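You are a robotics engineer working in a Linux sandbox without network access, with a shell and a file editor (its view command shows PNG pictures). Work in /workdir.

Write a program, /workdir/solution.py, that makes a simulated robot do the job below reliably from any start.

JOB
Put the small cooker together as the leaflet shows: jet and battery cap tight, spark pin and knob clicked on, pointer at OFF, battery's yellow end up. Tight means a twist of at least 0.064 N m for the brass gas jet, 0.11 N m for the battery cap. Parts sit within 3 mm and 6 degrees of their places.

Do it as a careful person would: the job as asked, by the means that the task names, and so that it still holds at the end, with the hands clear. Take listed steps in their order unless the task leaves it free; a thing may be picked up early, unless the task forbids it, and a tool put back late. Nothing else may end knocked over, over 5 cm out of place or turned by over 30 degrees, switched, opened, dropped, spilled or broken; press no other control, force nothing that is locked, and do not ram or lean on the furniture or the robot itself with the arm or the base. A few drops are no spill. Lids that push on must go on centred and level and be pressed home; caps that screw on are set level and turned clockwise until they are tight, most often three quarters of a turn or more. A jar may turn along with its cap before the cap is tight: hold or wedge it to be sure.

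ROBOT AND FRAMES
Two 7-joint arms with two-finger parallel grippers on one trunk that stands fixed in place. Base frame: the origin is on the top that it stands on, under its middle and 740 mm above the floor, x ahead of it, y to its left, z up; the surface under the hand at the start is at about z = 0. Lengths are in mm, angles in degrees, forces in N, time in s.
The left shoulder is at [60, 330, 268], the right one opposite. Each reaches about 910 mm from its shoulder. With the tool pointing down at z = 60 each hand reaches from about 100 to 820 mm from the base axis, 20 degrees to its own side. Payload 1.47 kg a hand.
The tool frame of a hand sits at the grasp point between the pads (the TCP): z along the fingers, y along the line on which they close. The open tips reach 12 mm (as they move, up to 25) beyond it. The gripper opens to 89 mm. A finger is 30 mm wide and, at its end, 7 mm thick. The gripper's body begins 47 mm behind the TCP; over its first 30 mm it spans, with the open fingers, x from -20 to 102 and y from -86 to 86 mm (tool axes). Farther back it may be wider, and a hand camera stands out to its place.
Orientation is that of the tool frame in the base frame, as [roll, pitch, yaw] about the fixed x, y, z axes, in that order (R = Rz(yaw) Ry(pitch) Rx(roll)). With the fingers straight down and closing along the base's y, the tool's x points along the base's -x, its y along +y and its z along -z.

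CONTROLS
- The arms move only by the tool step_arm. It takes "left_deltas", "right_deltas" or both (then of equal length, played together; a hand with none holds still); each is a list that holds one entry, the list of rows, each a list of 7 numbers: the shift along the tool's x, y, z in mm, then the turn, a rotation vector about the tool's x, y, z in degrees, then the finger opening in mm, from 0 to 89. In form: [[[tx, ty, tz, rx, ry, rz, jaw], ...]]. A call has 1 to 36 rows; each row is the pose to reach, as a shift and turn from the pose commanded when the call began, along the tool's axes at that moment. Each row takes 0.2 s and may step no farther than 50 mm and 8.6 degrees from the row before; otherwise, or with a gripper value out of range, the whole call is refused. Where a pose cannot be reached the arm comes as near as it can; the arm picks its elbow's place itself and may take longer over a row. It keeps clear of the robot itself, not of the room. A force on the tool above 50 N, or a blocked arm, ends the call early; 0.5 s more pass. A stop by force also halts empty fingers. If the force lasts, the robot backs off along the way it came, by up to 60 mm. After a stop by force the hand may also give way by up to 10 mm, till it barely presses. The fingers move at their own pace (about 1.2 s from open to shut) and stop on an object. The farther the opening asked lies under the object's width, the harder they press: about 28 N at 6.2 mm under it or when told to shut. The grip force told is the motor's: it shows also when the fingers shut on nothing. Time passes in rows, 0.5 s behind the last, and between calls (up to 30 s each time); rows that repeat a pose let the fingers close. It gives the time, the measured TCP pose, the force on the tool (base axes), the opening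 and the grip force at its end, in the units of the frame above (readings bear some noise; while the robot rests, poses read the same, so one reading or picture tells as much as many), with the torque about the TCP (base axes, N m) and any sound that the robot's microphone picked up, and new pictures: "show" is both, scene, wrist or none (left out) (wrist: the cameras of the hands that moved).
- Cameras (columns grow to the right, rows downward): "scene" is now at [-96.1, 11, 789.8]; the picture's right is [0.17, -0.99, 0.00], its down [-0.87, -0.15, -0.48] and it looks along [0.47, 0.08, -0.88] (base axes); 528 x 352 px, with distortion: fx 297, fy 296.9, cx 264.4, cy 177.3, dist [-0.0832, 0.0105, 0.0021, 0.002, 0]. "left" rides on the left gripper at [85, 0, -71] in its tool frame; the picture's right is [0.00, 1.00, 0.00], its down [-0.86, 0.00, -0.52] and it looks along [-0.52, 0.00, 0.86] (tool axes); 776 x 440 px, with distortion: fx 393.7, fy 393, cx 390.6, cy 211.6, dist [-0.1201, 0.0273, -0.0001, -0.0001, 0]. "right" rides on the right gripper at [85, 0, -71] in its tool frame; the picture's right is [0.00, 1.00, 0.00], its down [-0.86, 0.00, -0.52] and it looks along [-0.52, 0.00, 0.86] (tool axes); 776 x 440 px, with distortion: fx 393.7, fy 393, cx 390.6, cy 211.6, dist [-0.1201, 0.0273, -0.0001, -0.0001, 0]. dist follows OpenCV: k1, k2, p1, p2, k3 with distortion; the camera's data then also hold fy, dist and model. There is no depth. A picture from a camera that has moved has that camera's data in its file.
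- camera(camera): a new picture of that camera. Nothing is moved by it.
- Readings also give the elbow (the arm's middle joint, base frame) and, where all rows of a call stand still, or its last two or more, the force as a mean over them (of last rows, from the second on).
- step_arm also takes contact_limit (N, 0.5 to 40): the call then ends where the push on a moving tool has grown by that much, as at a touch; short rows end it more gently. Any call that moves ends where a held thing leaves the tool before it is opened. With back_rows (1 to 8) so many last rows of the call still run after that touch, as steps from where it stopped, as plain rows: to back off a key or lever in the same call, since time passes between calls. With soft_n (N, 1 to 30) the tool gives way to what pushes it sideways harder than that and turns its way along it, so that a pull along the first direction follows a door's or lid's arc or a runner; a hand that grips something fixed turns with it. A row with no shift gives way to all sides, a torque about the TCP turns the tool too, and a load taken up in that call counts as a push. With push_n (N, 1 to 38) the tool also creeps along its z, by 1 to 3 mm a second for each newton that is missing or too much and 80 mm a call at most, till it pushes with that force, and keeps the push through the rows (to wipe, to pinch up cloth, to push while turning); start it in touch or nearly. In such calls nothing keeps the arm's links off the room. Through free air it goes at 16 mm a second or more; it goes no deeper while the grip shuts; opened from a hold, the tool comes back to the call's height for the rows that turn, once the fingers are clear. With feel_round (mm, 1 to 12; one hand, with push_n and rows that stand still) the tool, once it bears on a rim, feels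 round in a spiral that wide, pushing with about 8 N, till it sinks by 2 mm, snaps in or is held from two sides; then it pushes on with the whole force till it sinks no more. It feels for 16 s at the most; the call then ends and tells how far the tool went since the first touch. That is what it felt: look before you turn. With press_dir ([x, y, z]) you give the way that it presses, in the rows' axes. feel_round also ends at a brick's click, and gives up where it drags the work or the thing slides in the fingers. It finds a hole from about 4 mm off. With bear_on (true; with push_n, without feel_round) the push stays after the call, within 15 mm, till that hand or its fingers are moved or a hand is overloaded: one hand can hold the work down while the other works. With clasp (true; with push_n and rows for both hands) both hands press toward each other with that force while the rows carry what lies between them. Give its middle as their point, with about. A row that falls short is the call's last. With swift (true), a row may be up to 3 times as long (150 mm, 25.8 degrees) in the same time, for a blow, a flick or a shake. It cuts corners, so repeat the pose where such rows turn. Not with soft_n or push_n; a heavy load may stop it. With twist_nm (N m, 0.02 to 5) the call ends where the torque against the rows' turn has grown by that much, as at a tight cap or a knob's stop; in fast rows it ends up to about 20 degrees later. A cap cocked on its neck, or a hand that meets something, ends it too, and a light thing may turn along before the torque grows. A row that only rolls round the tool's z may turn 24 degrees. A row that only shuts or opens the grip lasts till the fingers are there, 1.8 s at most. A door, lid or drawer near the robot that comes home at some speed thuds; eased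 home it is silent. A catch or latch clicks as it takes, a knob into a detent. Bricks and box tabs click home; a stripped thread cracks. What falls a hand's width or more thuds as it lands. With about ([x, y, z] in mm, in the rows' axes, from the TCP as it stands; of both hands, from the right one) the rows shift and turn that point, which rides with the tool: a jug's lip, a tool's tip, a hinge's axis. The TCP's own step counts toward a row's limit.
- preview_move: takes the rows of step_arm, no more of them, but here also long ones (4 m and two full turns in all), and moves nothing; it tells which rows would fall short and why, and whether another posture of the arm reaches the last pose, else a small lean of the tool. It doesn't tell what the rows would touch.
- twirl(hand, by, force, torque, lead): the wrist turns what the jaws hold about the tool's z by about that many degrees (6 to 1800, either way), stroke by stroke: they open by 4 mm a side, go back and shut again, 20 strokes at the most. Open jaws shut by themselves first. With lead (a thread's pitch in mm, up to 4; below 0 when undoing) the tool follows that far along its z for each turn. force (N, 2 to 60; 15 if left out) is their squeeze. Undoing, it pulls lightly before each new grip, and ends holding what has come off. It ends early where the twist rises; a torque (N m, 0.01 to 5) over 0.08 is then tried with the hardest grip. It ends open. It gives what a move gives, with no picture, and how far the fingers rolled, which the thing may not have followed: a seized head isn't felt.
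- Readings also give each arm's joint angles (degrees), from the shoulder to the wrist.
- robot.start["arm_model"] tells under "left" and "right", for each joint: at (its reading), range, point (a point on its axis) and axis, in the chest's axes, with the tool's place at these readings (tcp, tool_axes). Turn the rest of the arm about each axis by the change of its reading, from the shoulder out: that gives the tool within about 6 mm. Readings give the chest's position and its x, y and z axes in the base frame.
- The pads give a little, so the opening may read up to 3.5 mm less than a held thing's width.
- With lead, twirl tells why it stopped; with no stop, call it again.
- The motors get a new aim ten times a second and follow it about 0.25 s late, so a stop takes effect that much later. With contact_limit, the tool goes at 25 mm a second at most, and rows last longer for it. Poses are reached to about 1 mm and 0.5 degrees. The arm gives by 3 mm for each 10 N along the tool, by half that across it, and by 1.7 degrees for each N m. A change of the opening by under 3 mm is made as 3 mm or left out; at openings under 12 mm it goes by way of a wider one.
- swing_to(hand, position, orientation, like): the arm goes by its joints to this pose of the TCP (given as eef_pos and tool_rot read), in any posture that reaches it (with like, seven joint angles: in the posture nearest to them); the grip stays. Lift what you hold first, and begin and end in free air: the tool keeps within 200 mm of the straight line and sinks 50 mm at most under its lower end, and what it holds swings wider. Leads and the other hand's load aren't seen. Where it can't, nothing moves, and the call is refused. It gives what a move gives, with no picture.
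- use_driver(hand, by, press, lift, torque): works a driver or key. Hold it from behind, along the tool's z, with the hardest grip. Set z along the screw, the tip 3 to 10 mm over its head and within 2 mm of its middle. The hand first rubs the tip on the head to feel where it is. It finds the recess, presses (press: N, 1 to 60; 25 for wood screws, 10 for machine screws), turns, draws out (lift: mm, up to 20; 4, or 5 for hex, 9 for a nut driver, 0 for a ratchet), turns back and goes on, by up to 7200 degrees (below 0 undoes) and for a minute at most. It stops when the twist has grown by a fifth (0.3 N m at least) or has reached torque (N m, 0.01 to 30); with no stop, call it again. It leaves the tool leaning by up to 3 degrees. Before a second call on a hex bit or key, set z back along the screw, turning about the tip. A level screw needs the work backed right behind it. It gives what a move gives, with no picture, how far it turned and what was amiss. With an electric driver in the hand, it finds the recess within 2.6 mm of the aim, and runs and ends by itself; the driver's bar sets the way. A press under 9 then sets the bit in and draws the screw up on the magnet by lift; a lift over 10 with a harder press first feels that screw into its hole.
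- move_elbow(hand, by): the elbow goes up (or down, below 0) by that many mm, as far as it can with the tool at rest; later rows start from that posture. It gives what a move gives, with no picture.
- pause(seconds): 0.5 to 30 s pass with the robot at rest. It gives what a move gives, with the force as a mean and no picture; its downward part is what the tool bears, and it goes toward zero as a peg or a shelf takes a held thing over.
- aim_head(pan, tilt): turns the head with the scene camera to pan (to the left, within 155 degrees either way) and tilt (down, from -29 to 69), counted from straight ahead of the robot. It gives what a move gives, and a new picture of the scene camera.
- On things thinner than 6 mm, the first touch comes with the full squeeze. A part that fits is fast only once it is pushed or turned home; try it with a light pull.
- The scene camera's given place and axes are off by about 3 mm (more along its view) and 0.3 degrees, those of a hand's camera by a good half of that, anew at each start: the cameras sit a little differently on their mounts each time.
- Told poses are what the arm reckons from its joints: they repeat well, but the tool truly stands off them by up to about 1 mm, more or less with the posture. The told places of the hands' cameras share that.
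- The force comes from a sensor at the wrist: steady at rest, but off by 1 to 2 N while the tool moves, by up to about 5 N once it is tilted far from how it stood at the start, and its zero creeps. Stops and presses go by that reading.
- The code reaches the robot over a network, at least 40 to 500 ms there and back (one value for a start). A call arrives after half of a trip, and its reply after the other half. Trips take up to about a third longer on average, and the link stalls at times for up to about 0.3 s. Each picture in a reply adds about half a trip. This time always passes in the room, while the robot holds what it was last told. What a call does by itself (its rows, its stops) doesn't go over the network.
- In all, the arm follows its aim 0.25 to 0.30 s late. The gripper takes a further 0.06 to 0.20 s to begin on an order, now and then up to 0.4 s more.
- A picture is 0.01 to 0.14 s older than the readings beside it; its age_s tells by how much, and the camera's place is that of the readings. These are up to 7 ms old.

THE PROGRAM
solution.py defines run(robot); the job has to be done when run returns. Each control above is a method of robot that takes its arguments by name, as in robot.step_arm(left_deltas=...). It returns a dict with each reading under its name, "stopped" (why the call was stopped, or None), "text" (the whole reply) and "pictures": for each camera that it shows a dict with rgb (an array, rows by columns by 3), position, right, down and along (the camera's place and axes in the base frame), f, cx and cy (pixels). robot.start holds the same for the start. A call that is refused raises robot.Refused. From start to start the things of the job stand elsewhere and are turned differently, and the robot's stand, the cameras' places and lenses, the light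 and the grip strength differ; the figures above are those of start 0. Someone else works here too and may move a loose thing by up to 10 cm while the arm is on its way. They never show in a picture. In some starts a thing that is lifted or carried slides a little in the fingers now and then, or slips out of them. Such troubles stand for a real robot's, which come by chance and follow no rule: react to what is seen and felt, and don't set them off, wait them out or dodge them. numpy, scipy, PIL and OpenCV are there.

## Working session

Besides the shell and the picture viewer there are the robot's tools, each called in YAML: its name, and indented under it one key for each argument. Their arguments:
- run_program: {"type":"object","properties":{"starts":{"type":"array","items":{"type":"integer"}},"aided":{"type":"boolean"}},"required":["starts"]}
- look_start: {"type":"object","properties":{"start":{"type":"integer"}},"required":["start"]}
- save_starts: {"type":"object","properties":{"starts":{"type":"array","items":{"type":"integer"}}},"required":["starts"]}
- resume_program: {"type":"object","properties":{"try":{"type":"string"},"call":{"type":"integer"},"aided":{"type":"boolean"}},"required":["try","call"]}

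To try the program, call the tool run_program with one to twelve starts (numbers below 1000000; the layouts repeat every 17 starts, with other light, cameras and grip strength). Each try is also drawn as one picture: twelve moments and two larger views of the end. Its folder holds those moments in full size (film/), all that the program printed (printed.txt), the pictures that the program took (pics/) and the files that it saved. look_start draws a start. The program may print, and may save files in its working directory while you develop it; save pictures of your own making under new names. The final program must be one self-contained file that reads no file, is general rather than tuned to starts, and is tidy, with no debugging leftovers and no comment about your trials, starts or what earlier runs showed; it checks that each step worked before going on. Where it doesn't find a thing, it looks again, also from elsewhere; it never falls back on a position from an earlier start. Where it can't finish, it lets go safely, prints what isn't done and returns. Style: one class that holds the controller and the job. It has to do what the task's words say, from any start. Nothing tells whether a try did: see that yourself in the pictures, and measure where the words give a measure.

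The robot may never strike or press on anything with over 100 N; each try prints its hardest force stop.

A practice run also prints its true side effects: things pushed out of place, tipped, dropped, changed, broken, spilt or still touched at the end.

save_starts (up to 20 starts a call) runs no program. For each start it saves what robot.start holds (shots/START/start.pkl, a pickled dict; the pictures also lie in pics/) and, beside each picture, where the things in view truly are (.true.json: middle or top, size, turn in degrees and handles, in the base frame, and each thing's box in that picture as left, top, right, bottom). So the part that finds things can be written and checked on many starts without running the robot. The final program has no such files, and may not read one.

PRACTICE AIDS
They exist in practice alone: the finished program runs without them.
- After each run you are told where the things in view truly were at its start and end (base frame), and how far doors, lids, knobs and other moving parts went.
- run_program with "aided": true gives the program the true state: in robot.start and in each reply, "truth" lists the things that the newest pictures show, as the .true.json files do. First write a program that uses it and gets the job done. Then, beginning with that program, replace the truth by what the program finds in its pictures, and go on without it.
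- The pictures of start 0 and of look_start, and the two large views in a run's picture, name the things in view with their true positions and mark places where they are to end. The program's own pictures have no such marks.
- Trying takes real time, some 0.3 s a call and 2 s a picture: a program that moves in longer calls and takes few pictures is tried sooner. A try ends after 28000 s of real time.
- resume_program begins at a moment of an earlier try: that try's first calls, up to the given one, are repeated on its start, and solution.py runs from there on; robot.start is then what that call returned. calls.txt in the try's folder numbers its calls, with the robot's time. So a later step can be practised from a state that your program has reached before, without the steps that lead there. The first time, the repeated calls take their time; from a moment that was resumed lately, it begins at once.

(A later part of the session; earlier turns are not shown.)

View /tmp/a.png

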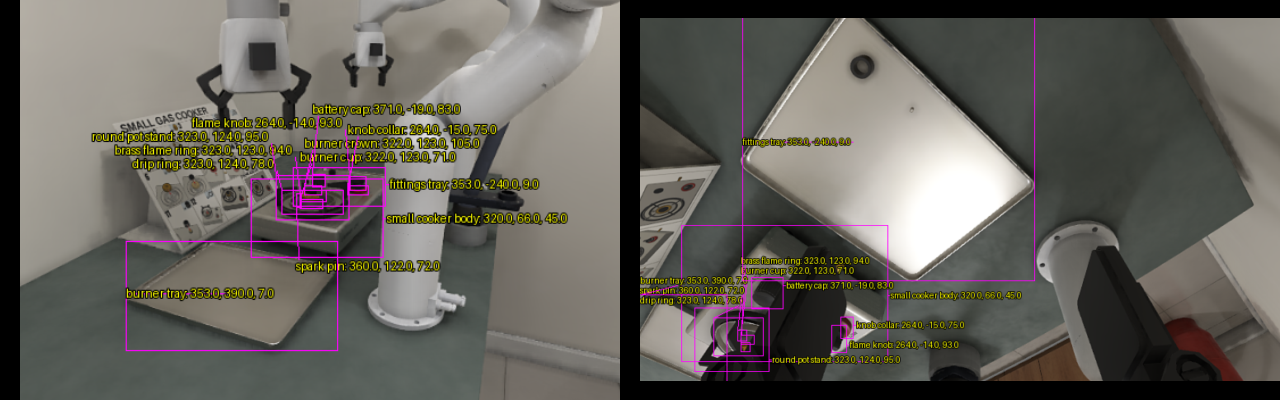

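```bash
cd /workdir/dev; ls; cat mk; cat p_job.py
```

```text
bak34
bak35
bak38
bak40
bak41
bak46
bak48
bak50
base.py
debug.py
e.py
e1.py
ed.py
exp.py
final_042.py
final_051.py
geo.py
kin.py
lab.py
last
lg
m33.pkl
mk
mounts.pkl
old
old_lab.py
old_see.py
p_head.py
p_job.py
p_kin.py
p_motion.py
p_parts.py
p_see.py
p_shape.py
pv
sheet.py
t1.py
t10.py
t11.py
t12.py
t13.py
t14.py
t15.py
t16.py
t17.py
t18.py
t19.py
t2.py
t20.py
t21.py
t22.py
t23.py
t24.py
t25.py
t26.py
t27.py
t28.py
t29.py
t3.py
t30.py
t31.py
t32.py
t33.py
t34.py
t35.py
t36.py
t37.py
t38.py
t39.py
t4.py
t40.py
t41.py
t42.py
t43.py
t44.py
t45.py
t46.py
t47.py
t48.py
t49.py
t5.py
t50.py
t51.py
t52.py
t53.py
t54.py
t55.py
t6.py
t7.py
t8.py
t9.py
#!/bin/bash
# mk [final | RESUME_PKL [STOP_AT]]
cd /workdir; cat dev/p_head.py dev/p_kin.py dev/p_shape.py dev/p_parts.py dev/p_see.py dev/p_motion.py dev/p_job.py > solution.py
if [ "$1" != final ]; then sed "s/eval(os.environ.get(.X., .TOPPLE_SET.))/${TOP:-dict()}/" dev/debug.py >> solution.py; echo "RESUME='$1'; STOP_AT='$2'" >> solution.py; fi
python3 -m py_compile solution.py; python3 -m pyflakes solution.py 2>/dev/null | head
    # ------------------------------------------------------------ finding things

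    def look(self, hand):
        picture = self.robot.camera(camera=hand)['pictures'][hand]
        return make_view(picture, hand, self.pose(hand), self.mounts[hand], self.state[hand + '_width'])

    def look_from(self, hand, tools):
        """The view from the handiest of some poses, in a list that is empty if the hand gets to none."""
        self.make_room(hand, [tool[1, 3] for tool in tools])
        if not self.visit(hand, tools):
            return []
        self.move(hand, jaw=OPEN, rest=1)
        return [self.look(hand)]

    def look_down(self, viewpoints):
        """Views straight down from the points that a camera gets to."""
        views = []
        for x, y, z in viewpoints:
            hand, y = HANDS[int(y < 0)], max(y, self.wall + 100)
            tools = [pose_of([x, y, z], turn(2, yaw) @ DOWNWARD) @ inv(self.mounts[hand])
                     for yaw in (0, 25, -25, 90, -90, 180)]
            views += self.look_from(hand, tools[:3]) or self.look_from(hand, tools[3:])
        return views

    def look_at(self, spot):
        """Close views of a spot from two sides, a quarter turn apart."""
        hand, views = HANDS[int(spot[1] < 0)], []
        for yaws in ((45, 225), (135, 315)):
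            tools = [pose_of(at_height(spot - back * heading(yaw), 180), upright(yaw))
                     for back in (35, 100) for yaw in yaws]
            views += self.look_from(hand, tools[:2]) or self.look_from(hand, tools[2:])
        return views

    def around(self, *names):
        """The placed shapes of all things but these."""
        return [(self.shapes[name], T) for name, T in self.places.items() if name not in names] + self.fixtures

    def spots(self, name, about):
        """The spots at which a thing may stand, on the table, in a tray or on the deck: all, or those about a point."""
        low, high = (-30, self.wall), (self.front - 25, self.left_end)
        if about is not None:
            low, high = np.maximum(low, about[:2] - 130), np.minimum(high, about[:2] + 130)
        spots = grid(low, high, self.shapes[name].core.step)
        for foot, radius in [(np.array([-20, 0, 0]), 55)] + [(arm.shoulder, 92) for arm in self.arms.values()]:
            spots = spots[norm((spots - foot)[:, :2]) > radius]
        return self.on_floor(name, spots)

    def on_floor(self, name, spots):
        """Spots at the heights of what a thing stands on there, be that its seat once a hand has been at it."""
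        spots = spots * [1, 1, 0]
        for under, middle, half, height in FLOORS if name in STEPS else ():
            if under in self.places:
                spots[np.all(np.abs(carry(inv(self.places[under]), spots)[:, :2] - middle) < half, axis=1), 2] = height
        if name in self.handled and 'body' in self.places:
            spots[norm((spots - self.seat(name)[:3, 3])[:, :2]) < 8, 2] = STEPS[name].resting
        return spots

    def grounded(self, name):
        """A thing's place, set onto the floor if it stands level and about that high; and how sure its height is."""
        T = self.places[name]
        gap = self.on_floor(name, T[None, :3, 3])[0, 2] - T[2, 3]
        return (raised(T, gap), 0.2) if tilt_of(T) < 1 and abs(gap) < 3 or name == 'body' else (T, 0.7)

    def believable(self, name, rate, T, views):
        """Whether a rating is good enough, and no thing that looks alike suits the place better."""
        lead = rate - LEAST_RATING[name]
        rivals = [rival for kin in LOOKALIKES if name in kin for rival in kin
                  if rival != name and rival not in self.done]
        return lead > 0 and not any(
            other - LEAST_RATING[rival] > lead for rival in rivals
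            for other, _ in search(SHAPES[rival], views, T[:3, 3] + NEARBY, 1.5, self.around(name, rival), 1))

    def note(self, name, T):
        """Keeps a thing's place; a round part counts as turned like its seat."""
        if name in STEPS and not self.shapes[name].period and 'body' in self.places:
            T = T @ spun(bearing(self.seat(name)[:, 0]) - bearing(T[:, 0]))
        self.places[name], self.hints[name] = T, [(0.35, T[:3, 3])]

    def recognise(self, names, views, about=None):
        """Searches views for things, of which those that a hand has been at may have fallen over.

        A doubtful find of a part is only kept as a hint, unless the views were taken to settle that very one."""
        views = [SimpleNamespace(**vars(view)) for view in views]
        for s, T in self.around():
            wipe(views, s, T, 0.0 if about is None else 0.4)
        for name in [name for name in names if name not in self.places and views]:
            forms = [SHAPES[name], *FALLEN.get(name, ())] if name in self.handled else [self.shapes[name]]
            spots = self.spots(name, about)
            found = [(rate - 0.06 * (s is not forms[0]), s, T) for s in forms if len(spots)
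                     for rate, T in search(s, views, spots, s.core.step, self.around())]
            for rate, s, T in sorted(found, key=lambda f: -f[0]):
                aimed = about is not None and len(views) > 1 and norm((T[:3, 3] - about)[:2]) < 30
                if (aimed or rate > SURE_RATING or name not in STEPS) and self.believable(name, rate, T, views):
                    self.shapes[name] = s
                    self.note(name, T)
                    wipe(views, s, T)
                    break
                if rate > 0.2:
                    self.hints[name].append((rate, T[:3, 3]))

    def seek(self, name):
        """Looks for a thing: where there are hints of it, trays first; again all over the table; then from closer."""
        closer = [point for point in CLOSE_LOOKS if self.wall - 60 < point[1] < self.left_end]
        for viewpoints in [[], SURVEY] + [closer[k:k + 4] for k in range(0, len(closer), 4)]:
            self.recognise([each for each in SHAPES if each not in self.done], self.look_down(viewpoints))
            for _ in range(3):
                if name not in self.places and self.hints[name]:
                    _, spot = max(self.hints[name], key=lambda hint: hint[0] + 0.12 * (hint[1][2] > 2))
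                    self.recognise([name], self.look_at(spot), spot)
                    self.hints[name] = [hint for hint in self.hints[name]
                                        if name in self.places or norm((hint[1] - spot)[:2]) > 30]
            if name in self.places:
                return
        raise RuntimeError('the %s is not to be found' % name)

    def follow(self, name, views):
        """Fits a thing anew to close views; tells whether it is still about where it was, else searches them for it."""
        s, others, (was, rise) = self.shapes[name], self.around(name), self.grounded(name)
        T = refine(s, was, views, others, 2.5, rise)
        found = [(rating(s, T, views, others) + 0.05, T)]
        if name != 'body':
            found += search(s, views, was[:3, 3] + NEARBY, 1.5, others, 1)
        rate, T = max(found, key=lambda f: f[0])
        if self.believable(name, rate, T, views):
            self.note(name, T)
            return True
        del self.places[name]
        self.recognise([name], views[-1:], was[:3, 3])
        return False

    def right_way_up(self, name, views):
        """Tells whether close views bear out that a part stands on its foot, or on its head; else notes the other.

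        Most edges of an upright part show on an upturned one too, so a tie speaks for the head."""
        was, others, found = self.shapes[name], self.around(name), []
        if name not in UPTURNED.keys() & self.handled or self.lies(name) and was is not UPTURNED[name]:
            return True
        for s, par in ((SHAPES[name], 0.5), (UPTURNED[name], 0.42)):
            for _, T in search(s, views, self.places[name][:3, 3] + NEARBY, 1.5, others, 1):
                share, shown = agreement(s, T, views, others)
                found.append(((share - par) * shown, s, T))
        weight, s, T = max(found, key=lambda f: f[0], default=(0, was, None))
        if weight <= 0 or s is was:
            return True
        self.shapes[name] = s
        self.note(name, T)
        return False

    def calibrate(self, hand):
        """Finds how a camera sits on its hand, from views of the well all around."""
        for _ in range(3):
            self.seek('body')
            s, body, views = SHAPES['body'], self.grounded('body')[0], []
            self.make_room(hand, body[1, 3])
            for height, rolls in ((150, (-135, -45, 45, 135)), (260, (120, 0, -120))):
                above = [pose_of(at_height(body[:3, 3], height), upright(yaw)) for yaw in range(0, 360, 45)]
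                _, q = min((self.stance(hand, [tool]) for tool in above), key=lambda way: way[0])
                for roll in rolls if q is not None else ():
                    if self.clearance(hand, np.r_[q[:6], roll]) > 0 and self.travel(hand, np.r_[q[:6], roll]):
                        self.move(hand, jaw=OPEN, rest=1)
                        views.append(self.look(hand))
            if len(views) > 3:
                body, shift = fit(s, body, views, [5, 5, 0.2, 0.2, 0.2, 2],
                                  reaches=(12, 8, 6, 4, 2.5, 1.5, 1.5), mount=(2.5, 0.25))
                for view in views:
                    view.camera = view.camera @ shift
                if rating(s, body, views) > 0.5:
                    self.mounts[hand] = self.mounts[hand] @ shift
                    self.note('body', pose_of(at_height(body[:3, 3], 0), turn(2, bearing(body[:, 0]))))
                    return
            del self.places['body']
        raise RuntimeError('the %s camera gives no steady view of the body' % hand)

    def survey(self):
        """Calibrates the cameras and finds the things, the ends of the table and the room ahead."""
        views = self.look_down(SURVEY)
        self.recognise(['body'], views)
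        for hand in reversed(HANDS):
            self.calibrate(hand)
        for view in views:
            view.camera = view.tool @ self.mounts[view.hand]
        self.recognise(TRAYS, views)
        x, y, _ = np.vstack([carry(T, s.points) for s, T in self.around()]).T
        if all(tray in self.places for tray in TRAYS):
            self.front = x.max() + 20
            self.wall = table_end(views, np.arange(min(y.min() - 30, -420), -1000, -2))
            self.left_end = table_end(views, np.arange(max(y.max() + 30, 450), 1000, 2))
        self.recognise(list(SHAPES), views)
        for name in STEPS:
            self.seek(name)
        self.fixtures = [(s, self.grounded(name)[0]) for name, s in HOLDERS.items()]

    # ------------------------------------------------------------ planning a step

    def seat(self, name):
        return self.places['body'] @ STEPS[name].seat

    def lies(self, name):
        return self.shapes[name] is not SHAPES[name]

    def width(self, name, hold):
        """How wide a part is between fingers that hold it so: across it or, if it lies, from end to end."""
        return SHAPES[name].height if self.lies(name) and abs(hold[1, 0]) > 0.7 else STEPS[name].width

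    def crowding(self, name, tool, hold, margin):
        """Cost of how near the hand comes to other things at a pose."""
        width, cost = self.width(name, hold), 0
        for s, T in self.around(name):
            if norm((carry(T, s.middle) - tool[:3, 3] + 140 * tool[:3, 2])[:2]) < s.radius + 150:
                gap = hand_gap(tool, width, width + STEPS[name].play, carry(T, s.points))
                cost += 8 * max(0, 6 - gap) ** 2 + UNFIT * (gap < margin)
        return cost

    def ways(self, hand, name, places, hold, margin=-0.5, coming=None):
        """(cost, posture above) pairs with which a hand comes down on places of a part that it holds so."""
        found = []
        for tool in places @ inv(hold):
            cost = self.crowding(name, tool, hold, margin)
            if cost < UNFIT:
                strain, q = self.stance(hand, [above(tool, hold), tool], coming)
                if strain < UNFIT:
                    found.append((cost + strain, q))
        return found

    def plan(self, name, holds, goals, margin):
        """The hand, hold and ways down that suit best for taking a part and putting it to one of some goals."""
        best = UNFIT, None
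        for extra, hold in holds:
            for hand in HANDS if extra < best[0] else ():
                takes = self.ways(hand, name, turns(self.places[name], self.shapes[name].period), hold, margin)
                puts = self.ways(hand, name, goals, hold) if takes else []
                if puts:
                    costs, ends = (np.array(column) for column in zip(*puts))
                    takes = [(cost + extra + np.min(costs + change(q, ends)) + change(self.joints(hand), q) / 3, q)
                             for cost, q in takes]
                    best = min(best, (min(cost for cost, _ in takes), (hand, hold, takes)), key=lambda b: b[0])
        return best[1]

    def next_move(self, name, margin):
        """A plan that takes a part to its seat, or else a plan and places for standing it up or moving it aside."""
        s, step = self.shapes[name], STEPS[name]
        if self.lies(name):
            edge = self.places['body'] @ DECK_EDGE @ inv(s.part)
            plan, aside, holds = self.plan(name, s.holds, edge, margin), edge, s.holds + s.other_holds
        else:
            seats = turns(self.seat(name), step.period)
            plan, aside, holds = self.plan(name, step.holds, seats, margin), None, step.holds
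        if plan is None:
            aside = turns(self.free_place(name), 0)
            plan = self.plan(name, holds, aside, margin)
        return plan, aside

    def free_place(self, name):
        """A place with room around it and handy for both hands: on a tray or, for a part that stands, the deck."""
< truncated lines 352-414 >
...0, 0, s.height + tip_reach(0)]
        tools = [pose_of(top, upright(yaw + roll)) for roll in (90, -90, 45, -45, 135, -135)]
        self.make_room(hand, T[1, 3])
        if self.go(hand, [self.stance(hand, [raised(tool, 130), tool], self.joints(hand)) for tool in tools]):
            tool = pose_of(top, self.aim[hand][:3, :3])
            self.settle(hand, raised(tool, 50), jaw=0)
            self.move(hand, raised(tool, -3), step=3, contact_limit=3)
            if abs(self.pose(hand)[2, 3] - top[2]) < 4:
                self.move(hand, pose_of(25 * heading(yaw)) @ self.aim[hand], step=3, push_n=3)
                self.note(name, pose_of(25 * heading(yaw)) @ T)
            self.withdraw(hand)
            trays = {tray: self.places.pop(tray) for tray in TRAYS if tray in self.places}
            self.recognise(TRAYS, self.look_down(SURVEY))
            if not all(tray in self.places for tray in trays):
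                self.places |= trays

    # ------------------------------------------------------------ putting a part in

    def in_hand(self, name, held, view):
        """A held part's pose in the tool frame as a view shows it; from then on it hides what lies behind it."""
        T = in_fingers(SHAPES[name], held, view)
        view.covers.append((SHAPES[name], T))
        return inv(view.tool) @ T

    def seen_seat(self, name, views):
        """A part's seat, from close views of what takes it."""
        step, body = STEPS[name], self.places['body']
        others = [(DECK_SHAPE, body)] + [(SHAPES[part], body @ T) for part, T in self.done.items() if part != step.base]
        s, T = (SOCKETS[step.base], body) if step.base in SOCKETS else (SHAPES[step.base], body @ self.done[step.base])
        T = refine(s, T, views, others, 2, rise=0.3)
        return pose_of(at_height(T[:3, 3], 0), body[:3, :3]) @ step.seat

    def line_up(self, hand, name, held):
        """Carries a part over its seat; gives its pose in the tool frame and the tool's pose with the part at home."""
        step, views = STEPS[name], []
        self.make_room(hand, self.seat(name)[1, 3])
        seats = turns(self.seat(name), step.period)
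        if not self.go(hand, self.ways(hand, name, seats, held, coming=self.joints(hand))):
            return held, None
        self.move(hand, rest=1)
        for over_rim, pace in ((24, 15), (4, 4)):
            if not self.holds(hand):
                return held, None
            views.append(self.look(hand))
            held = self.in_hand(name, held, views[-1])
            if not self.follow('body', views):
                return held, None
            aimed = SLANT_ERROR @ held if step.base in SOCKETS else held
            tool = self.nearest_tool(hand, turns(self.seen_seat(name, views), step.period), aimed)
            if not self.settle(hand, raised(tool, step.rim - step.seated + over_rim), step=pace, contact_limit=8):
                return held, None
        return held, tool

    def enter(self, hand, name, held, tool, zero):
        """Lowers a part until it has found its way, trying closely around where it meets something."""
        step, touch = STEPS[name], 4.5 if name == 'pot stand' else 2.5
        for shift in FEEL_PATTERN:
            there = pose_of(shift) @ tool
            if norm(shift):
                self.lift(hand, 2.5, step=2.5)
                self.settle(hand, raised(there, self.pose(hand)[2, 3] - there[2, 3]))
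            self.lift(hand, there[2, 3] - 3 - self.pose(hand)[2, 3], step=1.5, contact_limit=touch)
            if self.holds(hand) and (self.pose(hand) @ held)[2, 3] > step.entered:
                self.push(hand, 4, zero)
            if not self.holds(hand):
                return False
            if (self.pose(hand) @ held)[2, 3] < step.entered:
                return True
        return False

    def click_on(self, hand, step, zero):
        """Presses a part home, until it withstands a light pull."""
        for force in (step.click, step.click + 8):
            self.push(hand, force, zero, rows=12)
            home = self.aim[hand]
            for _ in range(5):
                self.lift(hand, 1.1, rest=2)
                fast = self.support(hand) < zero - 3
                if fast or self.pose(hand)[2, 3] > home[2, 3] + 1.5:
                    break
            self.move(hand, home, step=1, rest=1)
            if fast:
                return True
        return False

    def screw_on(self, hand, step, held):
        """Turns a part clockwise until the wrist feels the twist that makes it tight."""
        part = self.pose(hand) @ held
        middle = at_height(part[:3, 3], part[2, 3] + step.holds[0][1][2, 3])
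        centred = pose_of(middle, upright(bearing(-self.aim[hand][:, 0])))
        if norm(held[:2, 3]) > 1.2 or tilt_of(self.aim[hand]) < 177.5:
            self.move(hand, jaw=step.width + step.play, rest=1)
            self.settle(hand, centred, step=3, spin=3)
        for _ in range(6):
            free = self.call('twirl', hand=hand, by=360, lead=step.lead, torque=0.8 * step.twist, force=22)
            self.aim[hand], self.jaw[hand] = self.pose(hand), self.state[hand + '_width']
            if free:
                continue
            self.move(hand, rest=2)
            zero = self.twist(hand)
            self.move(hand, jaw=0, rest=2)
            for _ in range(20):
                self.move(hand, self.aim[hand] @ spun(2), rest=2)
                if self.twist(hand) - zero > step.twist:
                    return True
            self.move(hand, jaw=step.width + step.play, rest=1)
            self.move(hand, self.aim[hand] @ spun(-40))
        return False

    def bed_down(self, hand, name, held):
        """Brings a loose part that has found its way to the middle of its place and to the bottom."""
        off = (self.seat(name) - self.pose(hand) @ held)[:3, 3]
        if norm(off[:2]) > 1 or off[2] < -1:
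            self.lift(hand, 0.8)
            self.move(hand, pose_of(off - [0, 0, 2.5]) @ self.aim[hand], step=1, contact_limit=3)

    def lower(self, hand):
        """Lowers what a hand holds, if anything, straight down until it stands."""
        if self.jaw[hand] == 0 and self.holds(hand):
            self.lift(hand, -self.pose(hand)[2, 3], step=5, contact_limit=4)

    def set_down(self, hand, name, held, places):
        """Carries a part to one of some places and lowers it until it stands."""
        self.lift(hand, max(0, CARRY - (self.pose(hand) @ held)[2, 3]), step=10)
        self.make_room(hand, [place[1, 3] for place in places])
        if self.go(hand, self.ways(hand, name, places, held, coming=self.joints(hand))) and self.holds(hand):
            tool = self.nearest_tool(hand, places, held)
            self.move(hand, raised(tool, 50))
            self.move(hand, raised(tool, -8), step=3, contact_limit=3)
        else:
            self.lower(hand)

    def take_up(self, hand, name, held):
        """Lifts a gripped part off its place; tells whether the fingers still have it."""
        top = above(self.aim[hand], held)
        self.lift(hand, 16, step=4, contact_limit=10)
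        if self.holds(hand):
            self.move(hand, top, step=20)
        return self.holds(hand)

    def leave(self, hand, name, held):
        """Notes the spot under the fingers as the one at which a part is to be looked for."""
        T = self.pose(hand) @ held
        if self.lies(name) and tilt_of(T) > 45:
            self.shapes[name], T = SHAPES[name], pose_of((T @ self.shapes[name].part)[:3, 3])
        self.note(name, pose_of(self.on_floor(name, T[None, :3, 3])[0], turn(2, bearing(T[:, 0]))))

    def hand_over(self, hand, name, held):
        """Passes an upturned part to the other hand, face to face; gives the hand that has it then, and its hold."""
        other, hold = other_hand(hand), STEPS[name].holds[0][1]
        facing = pose_of(MEETING, turn(0, 90 * np.sign(self.arms[hand].shoulder[1])))
        self.make_room(hand, MEETING[1])
        if not self.visit(hand, [facing @ spun(roll) for roll in range(0, 360, 45)]) or not self.holds(hand):
            return hand, held
        part = self.pose(hand) @ held @ self.shapes[name].part
        tools, back = [part @ spun(roll) @ inv(hold) for roll in (90, -90)], pose_of([0, 0, -110])
        if self.go(other, [self.stance(other, [tool @ back, tool], self.joints(other)) for tool in tools]):
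            tool = min(tools, key=lambda tool: np.abs(tool @ back - self.aim[other]).sum())
            self.move(other, jaw=self.held_width + 16, rest=1)
            if self.settle(other, tool, step=5, contact_limit=5):
                self.move(other, jaw=0, rest=2)
            if self.holds(other):
                hand, other, held, self.shapes[name] = other, hand, hold, SHAPES[name]
            self.move(other, jaw=self.held_width + 16, rest=1)
            self.move(other, self.aim[other] @ back, step=15)
        self.park(hand)
        return hand, held

    def put_aside(self, hand, name, held, places):
        """Brings a gripped part to where it is handier, which may stand it up; gives the hand that has it then."""
        if self.take_up(hand, name, held):
            if self.shapes[name] is UPTURNED.get(name):
                hand, held = self.hand_over(hand, name, held)
            self.set_down(hand, name, held, places)
        self.leave(hand, name, held)
        return hand

    def put_in(self, hand, name, held, taken):
        """Brings a gripped part to its seat and makes it fast; tells whether that felt right."""
        step, zero = STEPS[name], self.support(hand)
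        entered = (step.click or step.lead) and norm((taken - self.seat(name))[:3, 3]) < step.entered - step.seated
        if not entered:
            self.take_up(hand, name, held)
        for _ in range(3):
            if not self.holds(hand) or 'body' not in self.places:
                break
            if not entered:
                held, tool = self.line_up(hand, name, held)
                zero = self.support(hand)
                entered = tool is not None and self.enter(hand, name, held, tool, zero)
            if entered and (not step.click or self.click_on(hand, step, zero)):
                self.note(name, self.pose(hand) @ held)
                if step.lead:
                    return self.screw_on(hand, step, held)
                if not step.click:
                    self.bed_down(hand, name, held)
                return True
            entered = False
            self.lift(hand, max(0, CARRY - (self.pose(hand) @ held)[2, 3]), step=10)
        if self.holds(hand):
            self.set_down(hand, name, held, turns(taken, SHAPES[name].period))
        self.leave(hand, name, held)
        return False

    def at_home(self, name, views):
        """A part's pose in the body's frame if views show it in its place, give or take their error; else None."""
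        s, seat, others = SHAPES[name], self.seat(name), self.around(name)
        fits = [refine(s, seat @ spun(yaw), views, others, 2, 0.7) for yaw in (s.yaws if name == 'jet' else [0])]
        rate, T = max(((rating(s, T, views, others), T) for T in fits), key=lambda f: f[0])
        leaning = refine(s, T, views, others, 3, rise=3, tilt=6)
        askew = tilt_of(leaning) > 4 and rating(s, leaning, views, others) > rate + 0.1
        off = inv(seat) @ T
        turned = name in ('knob', 'pot stand') and abs(bearing(off[:, 0])) > 4.5
        if askew or turned or rate < LEAST_RATING[name] - 0.17 or norm(off[:2, 3]) > 3.7 or abs(off[2, 3]) > 2.3:
            return None
        return STEPS[name].seat @ pose_of(at_height(off[:3, 3], 0), off[:3, :3])

    def count_in(self, name, T):
        """From now on a part belongs to the body."""
        body, piece = self.shapes['body'], placed_piece(SHAPES[name], T)
        del self.places[name]
        self.done[name], self.shapes['body'] = T, shape(piece, placed_piece(body, np.eye(4)), period=360)
        if name != 'drip ring':
            self.shapes['body'].core = body.core

    def checks_out(self, name, views):
        """Counts a part in if views show it in its place; tells whether they do."""
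        T = self.at_home(name, views) if views else None
        if T is not None:
            self.count_in(name, T)
        return T is not None

    def assemble(self, name):
        """One step of the leaflet, tried until the part is seen to be in its place and felt to be fast there."""
        step, margin, fast, self.barred, until = STEPS[name], 0.8, False, [], self.state['t'] + STEP_TIME
        for _ in range(12):
            if self.state['t'] > until:
                break
            self.seek('body')
            self.seek(name)
            seat = self.seat(name)[:3, 3]
            at_seat = norm(self.places[name][:3, 3] - seat) < 8
            if at_seat and fast and self.checks_out(name, self.look_at(seat)):
                return
            plan, aside = self.next_move(name, margin - 1.3 * at_seat)
            if plan is None:
                if margin < 0.8:
                    self.shove(name)
                margin, self.barred = 0.3, []
                del self.places[name]
                continue
            hand, hold, ways = plan
            opening = self.width(name, hold) + step.play
            self.make_room(hand, [self.places[name][1, 3], seat[1]])
            held = self.grip(hand, name, hold, margin - 1.3 * at_seat) if self.go(hand, ways) else None
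            self.handled.add(name)
            if held is None:
                margin += 1.5 * bool(self.state['stopped'])
                self.withdraw(hand, opening)
                continue
            taken, fast = self.places.pop(name), False
            if aside is not None:
                self.withdraw(self.put_aside(hand, name, held, aside), opening)
                continue
            fast = self.put_in(hand, name, held, taken)
            self.withdraw(hand, opening)
            self.move(hand, jaw=OPEN, rest=1)
            views = [self.look(hand)]
            if fast and self.checks_out(name, views):
                return
            self.follow(name, views)
        raise RuntimeError('the %s would not go into its place' % name)

    def work(self):
        """The whole job; it ends with both hands empty and clear of the cooker."""
        try:
            self.survey()
            for name in STEPS:
                self.assemble(name)
        except (RuntimeError, ValueError, self.robot.Refused) as trouble:
            print('Stopped: %s. Not done: %s.' % (trouble, ', '.join(name for name in STEPS if name not in self.done)))
        for hand in HANDS:
            if self.jaw[hand] == 0:
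                self.lower(hand)
                self.withdraw(hand, self.held_width + 9)
        for hand in HANDS:
            self.withdraw(hand)
            self.move(hand, jaw=OPEN)
            self.park(hand)


def run(robot):
    Cooker(robot).work()
```

```bash
cd /workdir/dev; cat p_motion.py
```

```text
class Cooker:
    """The controller of both arms, and the job."""

    def __init__(self, robot):
        self.robot, self.state = robot, robot.start
        self.arms = {hand: arm_model(robot.start, hand) for hand in HANDS}
        self.aim = {hand: self.pose(hand) for hand in HANDS}
        self.jaw = dict.fromkeys(HANDS, OPEN)
        self.mounts = {hand: inv(self.pose(hand)) @ told_camera(robot.start['pictures'][hand]) for hand in HANDS}
        # Until the table has been seen, a wall is taken to stand close on the right and the leaflet close ahead.
        self.wall, self.left_end, self.front = min(-480, self.pose('right')[1, 3] - 90), 800, 480
        # The parts that are in count to the body's shape; done holds their poses in its frame.
        self.shapes, self.places, self.done, self.hints = dict(SHAPES), {}, {}, {name: [] for name in SHAPES}
        self.fixtures, self.barred, self.handled, self.held_width = [], [], set(), OPEN

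    # ------------------------------------------------------------ readings and plain moves

    def call(self, control, **arguments):
        """Runs a control and keeps its readings; tells whether it ran to its end."""
        self.state = getattr(self.robot, control)(**arguments)
        return not self.state['stopped']

    def pose(self, hand):
        axes = Rotation.from_euler('xyz', self.state[hand + '_tool_rot'], degrees=True)
        return pose_of(self.state[hand + '_eef_pos'], axes.as_matrix())

    def joints(self, hand):
        return np.array(self.state[hand + '_joint angles'], float)

    def support(self, hand):
        """The upward force on a tool."""
        return (self.state.get(hand + '_mean force') or self.state[hand + '_force'])[2]

    def twist(self, hand):
        """The torque on a tool against a clockwise turn."""
        return self.state[hand + '_ft_torque'][2]

    def move(self, hand, goal=None, jaw=None, step=30.0, spin=8.0, rest=0, **options):
        """A straight move of the tool; tells whether it ran to its end."""
        goal = self.aim[hand] if goal is None else goal
        if jaw is not None:
            self.jaw[hand] = float(np.clip(jaw, 0, OPEN))
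        way = inv(self.aim[hand]) @ goal
        way = np.r_[way[:3, 3], Rotation.from_matrix(way[:3, :3]).as_rotvec(degrees=True)]
        count = int(np.clip(np.ceil(max(norm(way[:3]) / step, norm(way[3:]) / spin)), 1, 36 - rest))
        rows = [[*map(float, way * min(k / count, 1)), self.jaw[hand]] for k in range(1, count + rest + 1)]
        whole = self.call('step_arm', **{hand + '_deltas': [rows]}, **options)
        whole = whole and 'push_n' not in options
        if whole and norm((self.pose(hand) - goal)[:3, 3]) > 12:
            self.barred.append((hand, goal, flip_of(self.joints(hand))))
            whole = False
        self.aim[hand] = goal if whole else self.pose(hand)
        return whole

    def lift(self, hand, by, **options):
        return self.move(hand, raised(self.aim[hand], by), **options)

    def settle(self, hand, goal, **options):
        """Moves to a pose and takes out what the arm misses it by, if that is more than its joints stick."""
        whole = self.move(hand, goal, rest=1, **options)
        miss = (goal - self.pose(hand))[:3, 3]
        if whole and (norm(miss[:2]) > 0.9 or abs(miss[2]) > 1.2):
            self.aim[hand] = pose_of(-0.8 * miss) @ goal
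            whole = self.move(hand, goal, rest=1)
        return whole

    def ease(self, hand, zero):
        """Rises until the tool barely presses; zero is its force in free air."""
        for _ in range(5):
            if self.support(hand) < zero + 1.5:
                break
            self.lift(hand, min(6, (self.support(hand) - zero) / 2.8), step=3, rest=2)
        self.aim[hand] = self.pose(hand)

    def push(self, hand, force, zero, rows=5):
        """Presses along the tool, then eases off."""
        self.move(hand, rest=rows, push_n=force)
        self.ease(hand, zero)

    # ------------------------------------------------------------ postures and travel

    def clearance(self, hand, q):
        """How far postures keep from the table, the side wall, the leaflet, and the arms' columns and shoulders."""
        arm = self.arms[hand]
        p, R, elbow, wrist = forward(arm, q)
        hull, size = p[..., None, :] + np.einsum('...ij,kj->...ki', R, HAND_HULL[:, :3]), HAND_HULL[:, 3]

        def room(points):
            x, y, z = np.moveaxis(points, -1, 0)
            return np.min([z, y - self.wall, np.maximum(self.front + 0.3 * z - x, z - 290)], axis=0)

        gaps = [room(hull), norm(hull - arm.shoulder) - SHOULDER_RADIUS]
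        gaps += [norm((hull - each.shoulder)[..., :2]) - COLUMN_RADIUS for each in self.arms.values()]
        for owner, each in self.arms.items():
            swing = (q if owner == hand else self.joints(owner))[..., 0] * each.sign[0]
            gaps += [norm(hull - (each.shoulder + 50 * heading(swing + side))[..., None, :]) - 68 for side in (90, -90)]
        beside = elbow[..., 1] - ELBOW_RADIUS - self.wall
        return np.min([(np.min(gaps, axis=0) - size).min(-1), room(wrist - [0, 0, 40]) - 70, 1.6 * beside, 15 * beside,
                       norm((p - arm.shoulder * [1, -1, 1])[..., :2]) - OTHER_ARM_RADIUS], axis=0)

    def strain(self, hand, q):
        """Cost of postures: an upright elbow, an unflipped wrist, its own side and room at the joints are best."""
        arm = self.arms[hand]
        p, R, elbow, _ = forward(arm, q)
        out, lean = unit((p - arm.shoulder)[..., :2]), elbow - arm.shoulder
        sideways = np.abs(lean[..., 0] * out[..., 1] - lean[..., 1] * out[..., 0])
        room = np.minimum(q - arm.limits[:, 0], arm.limits[:, 1] - q)
        across = -p[..., 1] * np.sign(arm.shoulder[1])
        gap = self.clearance(hand, q)
        unfit = gap < 0
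        for _, tool, flip in (bar for bar in self.barred if bar[0] == hand):
            alike = (np.sum(R * tool[:3, :3], axis=(-2, -1)) > 2.97) & (flip_of(q) == flip)
            unfit |= alike & (norm((p - tool[:3, 3])[..., :2]) < 25)
        return (sideways + 90 * np.abs(flip_of(q)) + 5 * np.maximum(0, 450 - elbow[..., 2])
                + 2 * np.maximum(0, np.abs(q[..., 2]) - 80) + np.maximum(0, JOINT_ROOM - room) @ JOINT_WEIGHT
                + np.maximum(0, across - 50) + 3 * np.maximum(0, across - 220)
                + 0.7 * np.maximum(0, 32 - gap) ** 2 + UNFIT * unfit)

    def bar(self, hand, q):
        """Keeps an arm from trying again for a posture that it could not get to."""
        self.barred.append((hand, pose_of(*forward(self.arms[hand], q)[:2]), flip_of(q)))

    def stance(self, hand, poses, coming=None):
        """Cost and first posture of the best way through poses that lie close together."""
        total, first = 0, None
        for tool in reversed(poses):
            q = postures(self.arms[hand], tool)
            if not len(q):
                return np.inf, None
            cost = self.strain(hand, q)
            cost = np.where(cost < UNFIT, cost / len(poses), cost)
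            q, cost = q[np.argsort(cost)[:70]], np.sort(cost)[:70]
            if first is not None:
                jump = np.maximum(0, np.abs(q[:, None] - first[None]) - [45, 45, 45, 45, 15, 45, 12])
                cost = cost + np.min(total + 5 * jump.sum(-1), axis=1)
            total, first = cost, q
        if coming is not None:
            total = total + change(coming, first)
        return total.min(), first[total.argmin()]

    def stations(self, hand, rolls):
        """Clear postures ahead of an arm, through which it keeps off the wall or flips its wrist."""
        arm, found = self.arms[hand], []
        for radius, inward, height, flip in STATIONS:
            q = postures(arm, pose_of(at_height(arm.shoulder + radius * heading(inward * arm.sign[0]), height),
                                      upright(90)))
            q = q[flip_of(q) == flip]
            found += [np.r_[q[self.strain(hand, q).argmin(), :6], roll] for roll in rolls]
        return [q for q in found if self.clearance(hand, q) > 0]

    def leg_cost(self, hand, a, b):
        """Cost of a straight way in joint space; infinite where it is far from clear."""
        q = np.linspace(a, b, 15)
        p, R, _, _ = forward(self.arms[hand], q)
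        low = (p[:, None] + np.einsum('nij,kj->nki', R, HAND_HULL[:, :3]))[..., 2] - HAND_HULL[:, 3]
        low = np.minimum(low.min(axis=1), p[:, 2] - 25)
        gap = self.clearance(hand, q)
        tight, sag = min(gap[0], gap[-1], 10) - gap.min(), min(low[0], low[-1], 170) - low.min()
        if tight > 25 or flip_of(a) != flip_of(b) and (sag > 12 or p[:, 0].max() > 560 or np.ptp(p[:, 1]) > 220):
            return np.inf
        return np.abs(b - a).max() + 40 + 25 * max(0, tight) + 2 * max(0, sag)

    def hop(self, hand, a, b, depth=0):
        """Swings along a straight way in joint space, in pieces that keep close to their chords and do not sag."""
        arm, q = self.arms[hand], np.linspace(a, b, 21)
        p, R, _, _ = forward(arm, q)
        tilt, middle = np.degrees(np.arccos(np.clip(-R[:, 2, 2], -1, 1))), q[10]
        sag = min(p[0, 2], p[-1, 2], 220) - p[:, 2]
        if depth > 4:
            return False
        if tilt.max() > max(tilt[0], tilt[-1]) + 15:
            middle = q[tilt.argmax()]
        elif sag.max() > 10:
            k = sag.argmax()
            higher = np.vstack([postures(arm, pose_of(p[k] + [0, 0, sag[k] + 10], R[k])), q[k] + 1000])
            middle = higher[np.abs(higher - q[k]).max(1).argmin()]
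            if np.abs(middle - q[k]).max() > 40:
                return False
        elif norm(p - np.linspace(p[0], p[-1], 21)).max() < 150:
            try:
                angles = Rotation.from_matrix(R[-1]).as_euler('xyz', degrees=True)
                whole = self.call('swing_to', hand=hand, position=p[-1].tolist(),
                                  orientation=angles.tolist(), like=b.tolist())
                self.aim[hand] = pose_of(p[-1], R[-1]) if whole else self.pose(hand)
                return whole
            except self.robot.Refused:
                if np.abs(b - a).max() < 20:
                    return False
        return self.hop(hand, a, middle, depth + 1) and self.hop(hand, middle, b, depth + 1)

    def travel(self, hand, goal):
        """Takes an arm to a posture, directly or by way of its stations, unless it would find no way back."""
        if all(self.leg_cost(hand, goal, q) > 600 for q in self.stations(hand, goal[6:])):
            return False
        for directly in (True, False):
            here = self.joints(hand)
            if np.abs(goal - here).max() < 1:
                return True
            stops = [here, goal] + self.stations(hand, np.linspace(here[6], goal[6], 3))
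            costs = np.full((len(stops), len(stops)), np.inf)
            for i, j in list(combinations(range(len(stops)), 2))[not directly:]:
                costs[i, j] = self.leg_cost(hand, stops[i], stops[j])
            at, onward = 0, dijkstra(costs, directed=False, indices=1, return_predecessors=True)[1]
            while onward[at] >= 0 and self.hop(hand, stops[at], stops[onward[at]]):
                at = onward[at]
            if onward[at] < 0 or self.state['stopped']:
                return at == 1
        return False

    def go(self, hand, ways):
        """Takes an arm to the cheapest that it can of some (cost, posture) pairs."""
        tried = len(self.barred)
        for cost, q in sorted(ways, key=lambda way: way[0]):
            if cost < UNFIT and self.strain(hand, q) < UNFIT and len(self.barred) < tried + 4:
                if self.travel(hand, q):
                    return True
                if self.state['stopped']:
                    break
                self.bar(hand, q)
        return False

    def visit(self, hand, poses):
        """Takes a hand to the handiest of some poses in free air."""
        return self.go(hand, [self.stance(hand, [tool], self.joints(hand)) for tool in poses])

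    def park(self, hand, clear_of=0):
        """Raises a hand on its own side, away from the y at which the other one works."""
        side = np.sign(self.arms[hand].shoulder[1])
        y = max(self.wall + 105, side * max(380, np.max(side * np.array(clear_of)) + 300))
        here = self.pose(hand)[:3, 3]
        if here[2] < 250 or side * (y - here[1]) > 30:
            self.visit(hand, [pose_of([x, y, 300], upright(yaw)) for x in (300, 360) for yaw in range(0, 360, 45)])

    def make_room(self, hand, ys):
        self.park(other_hand(hand), ys)
```

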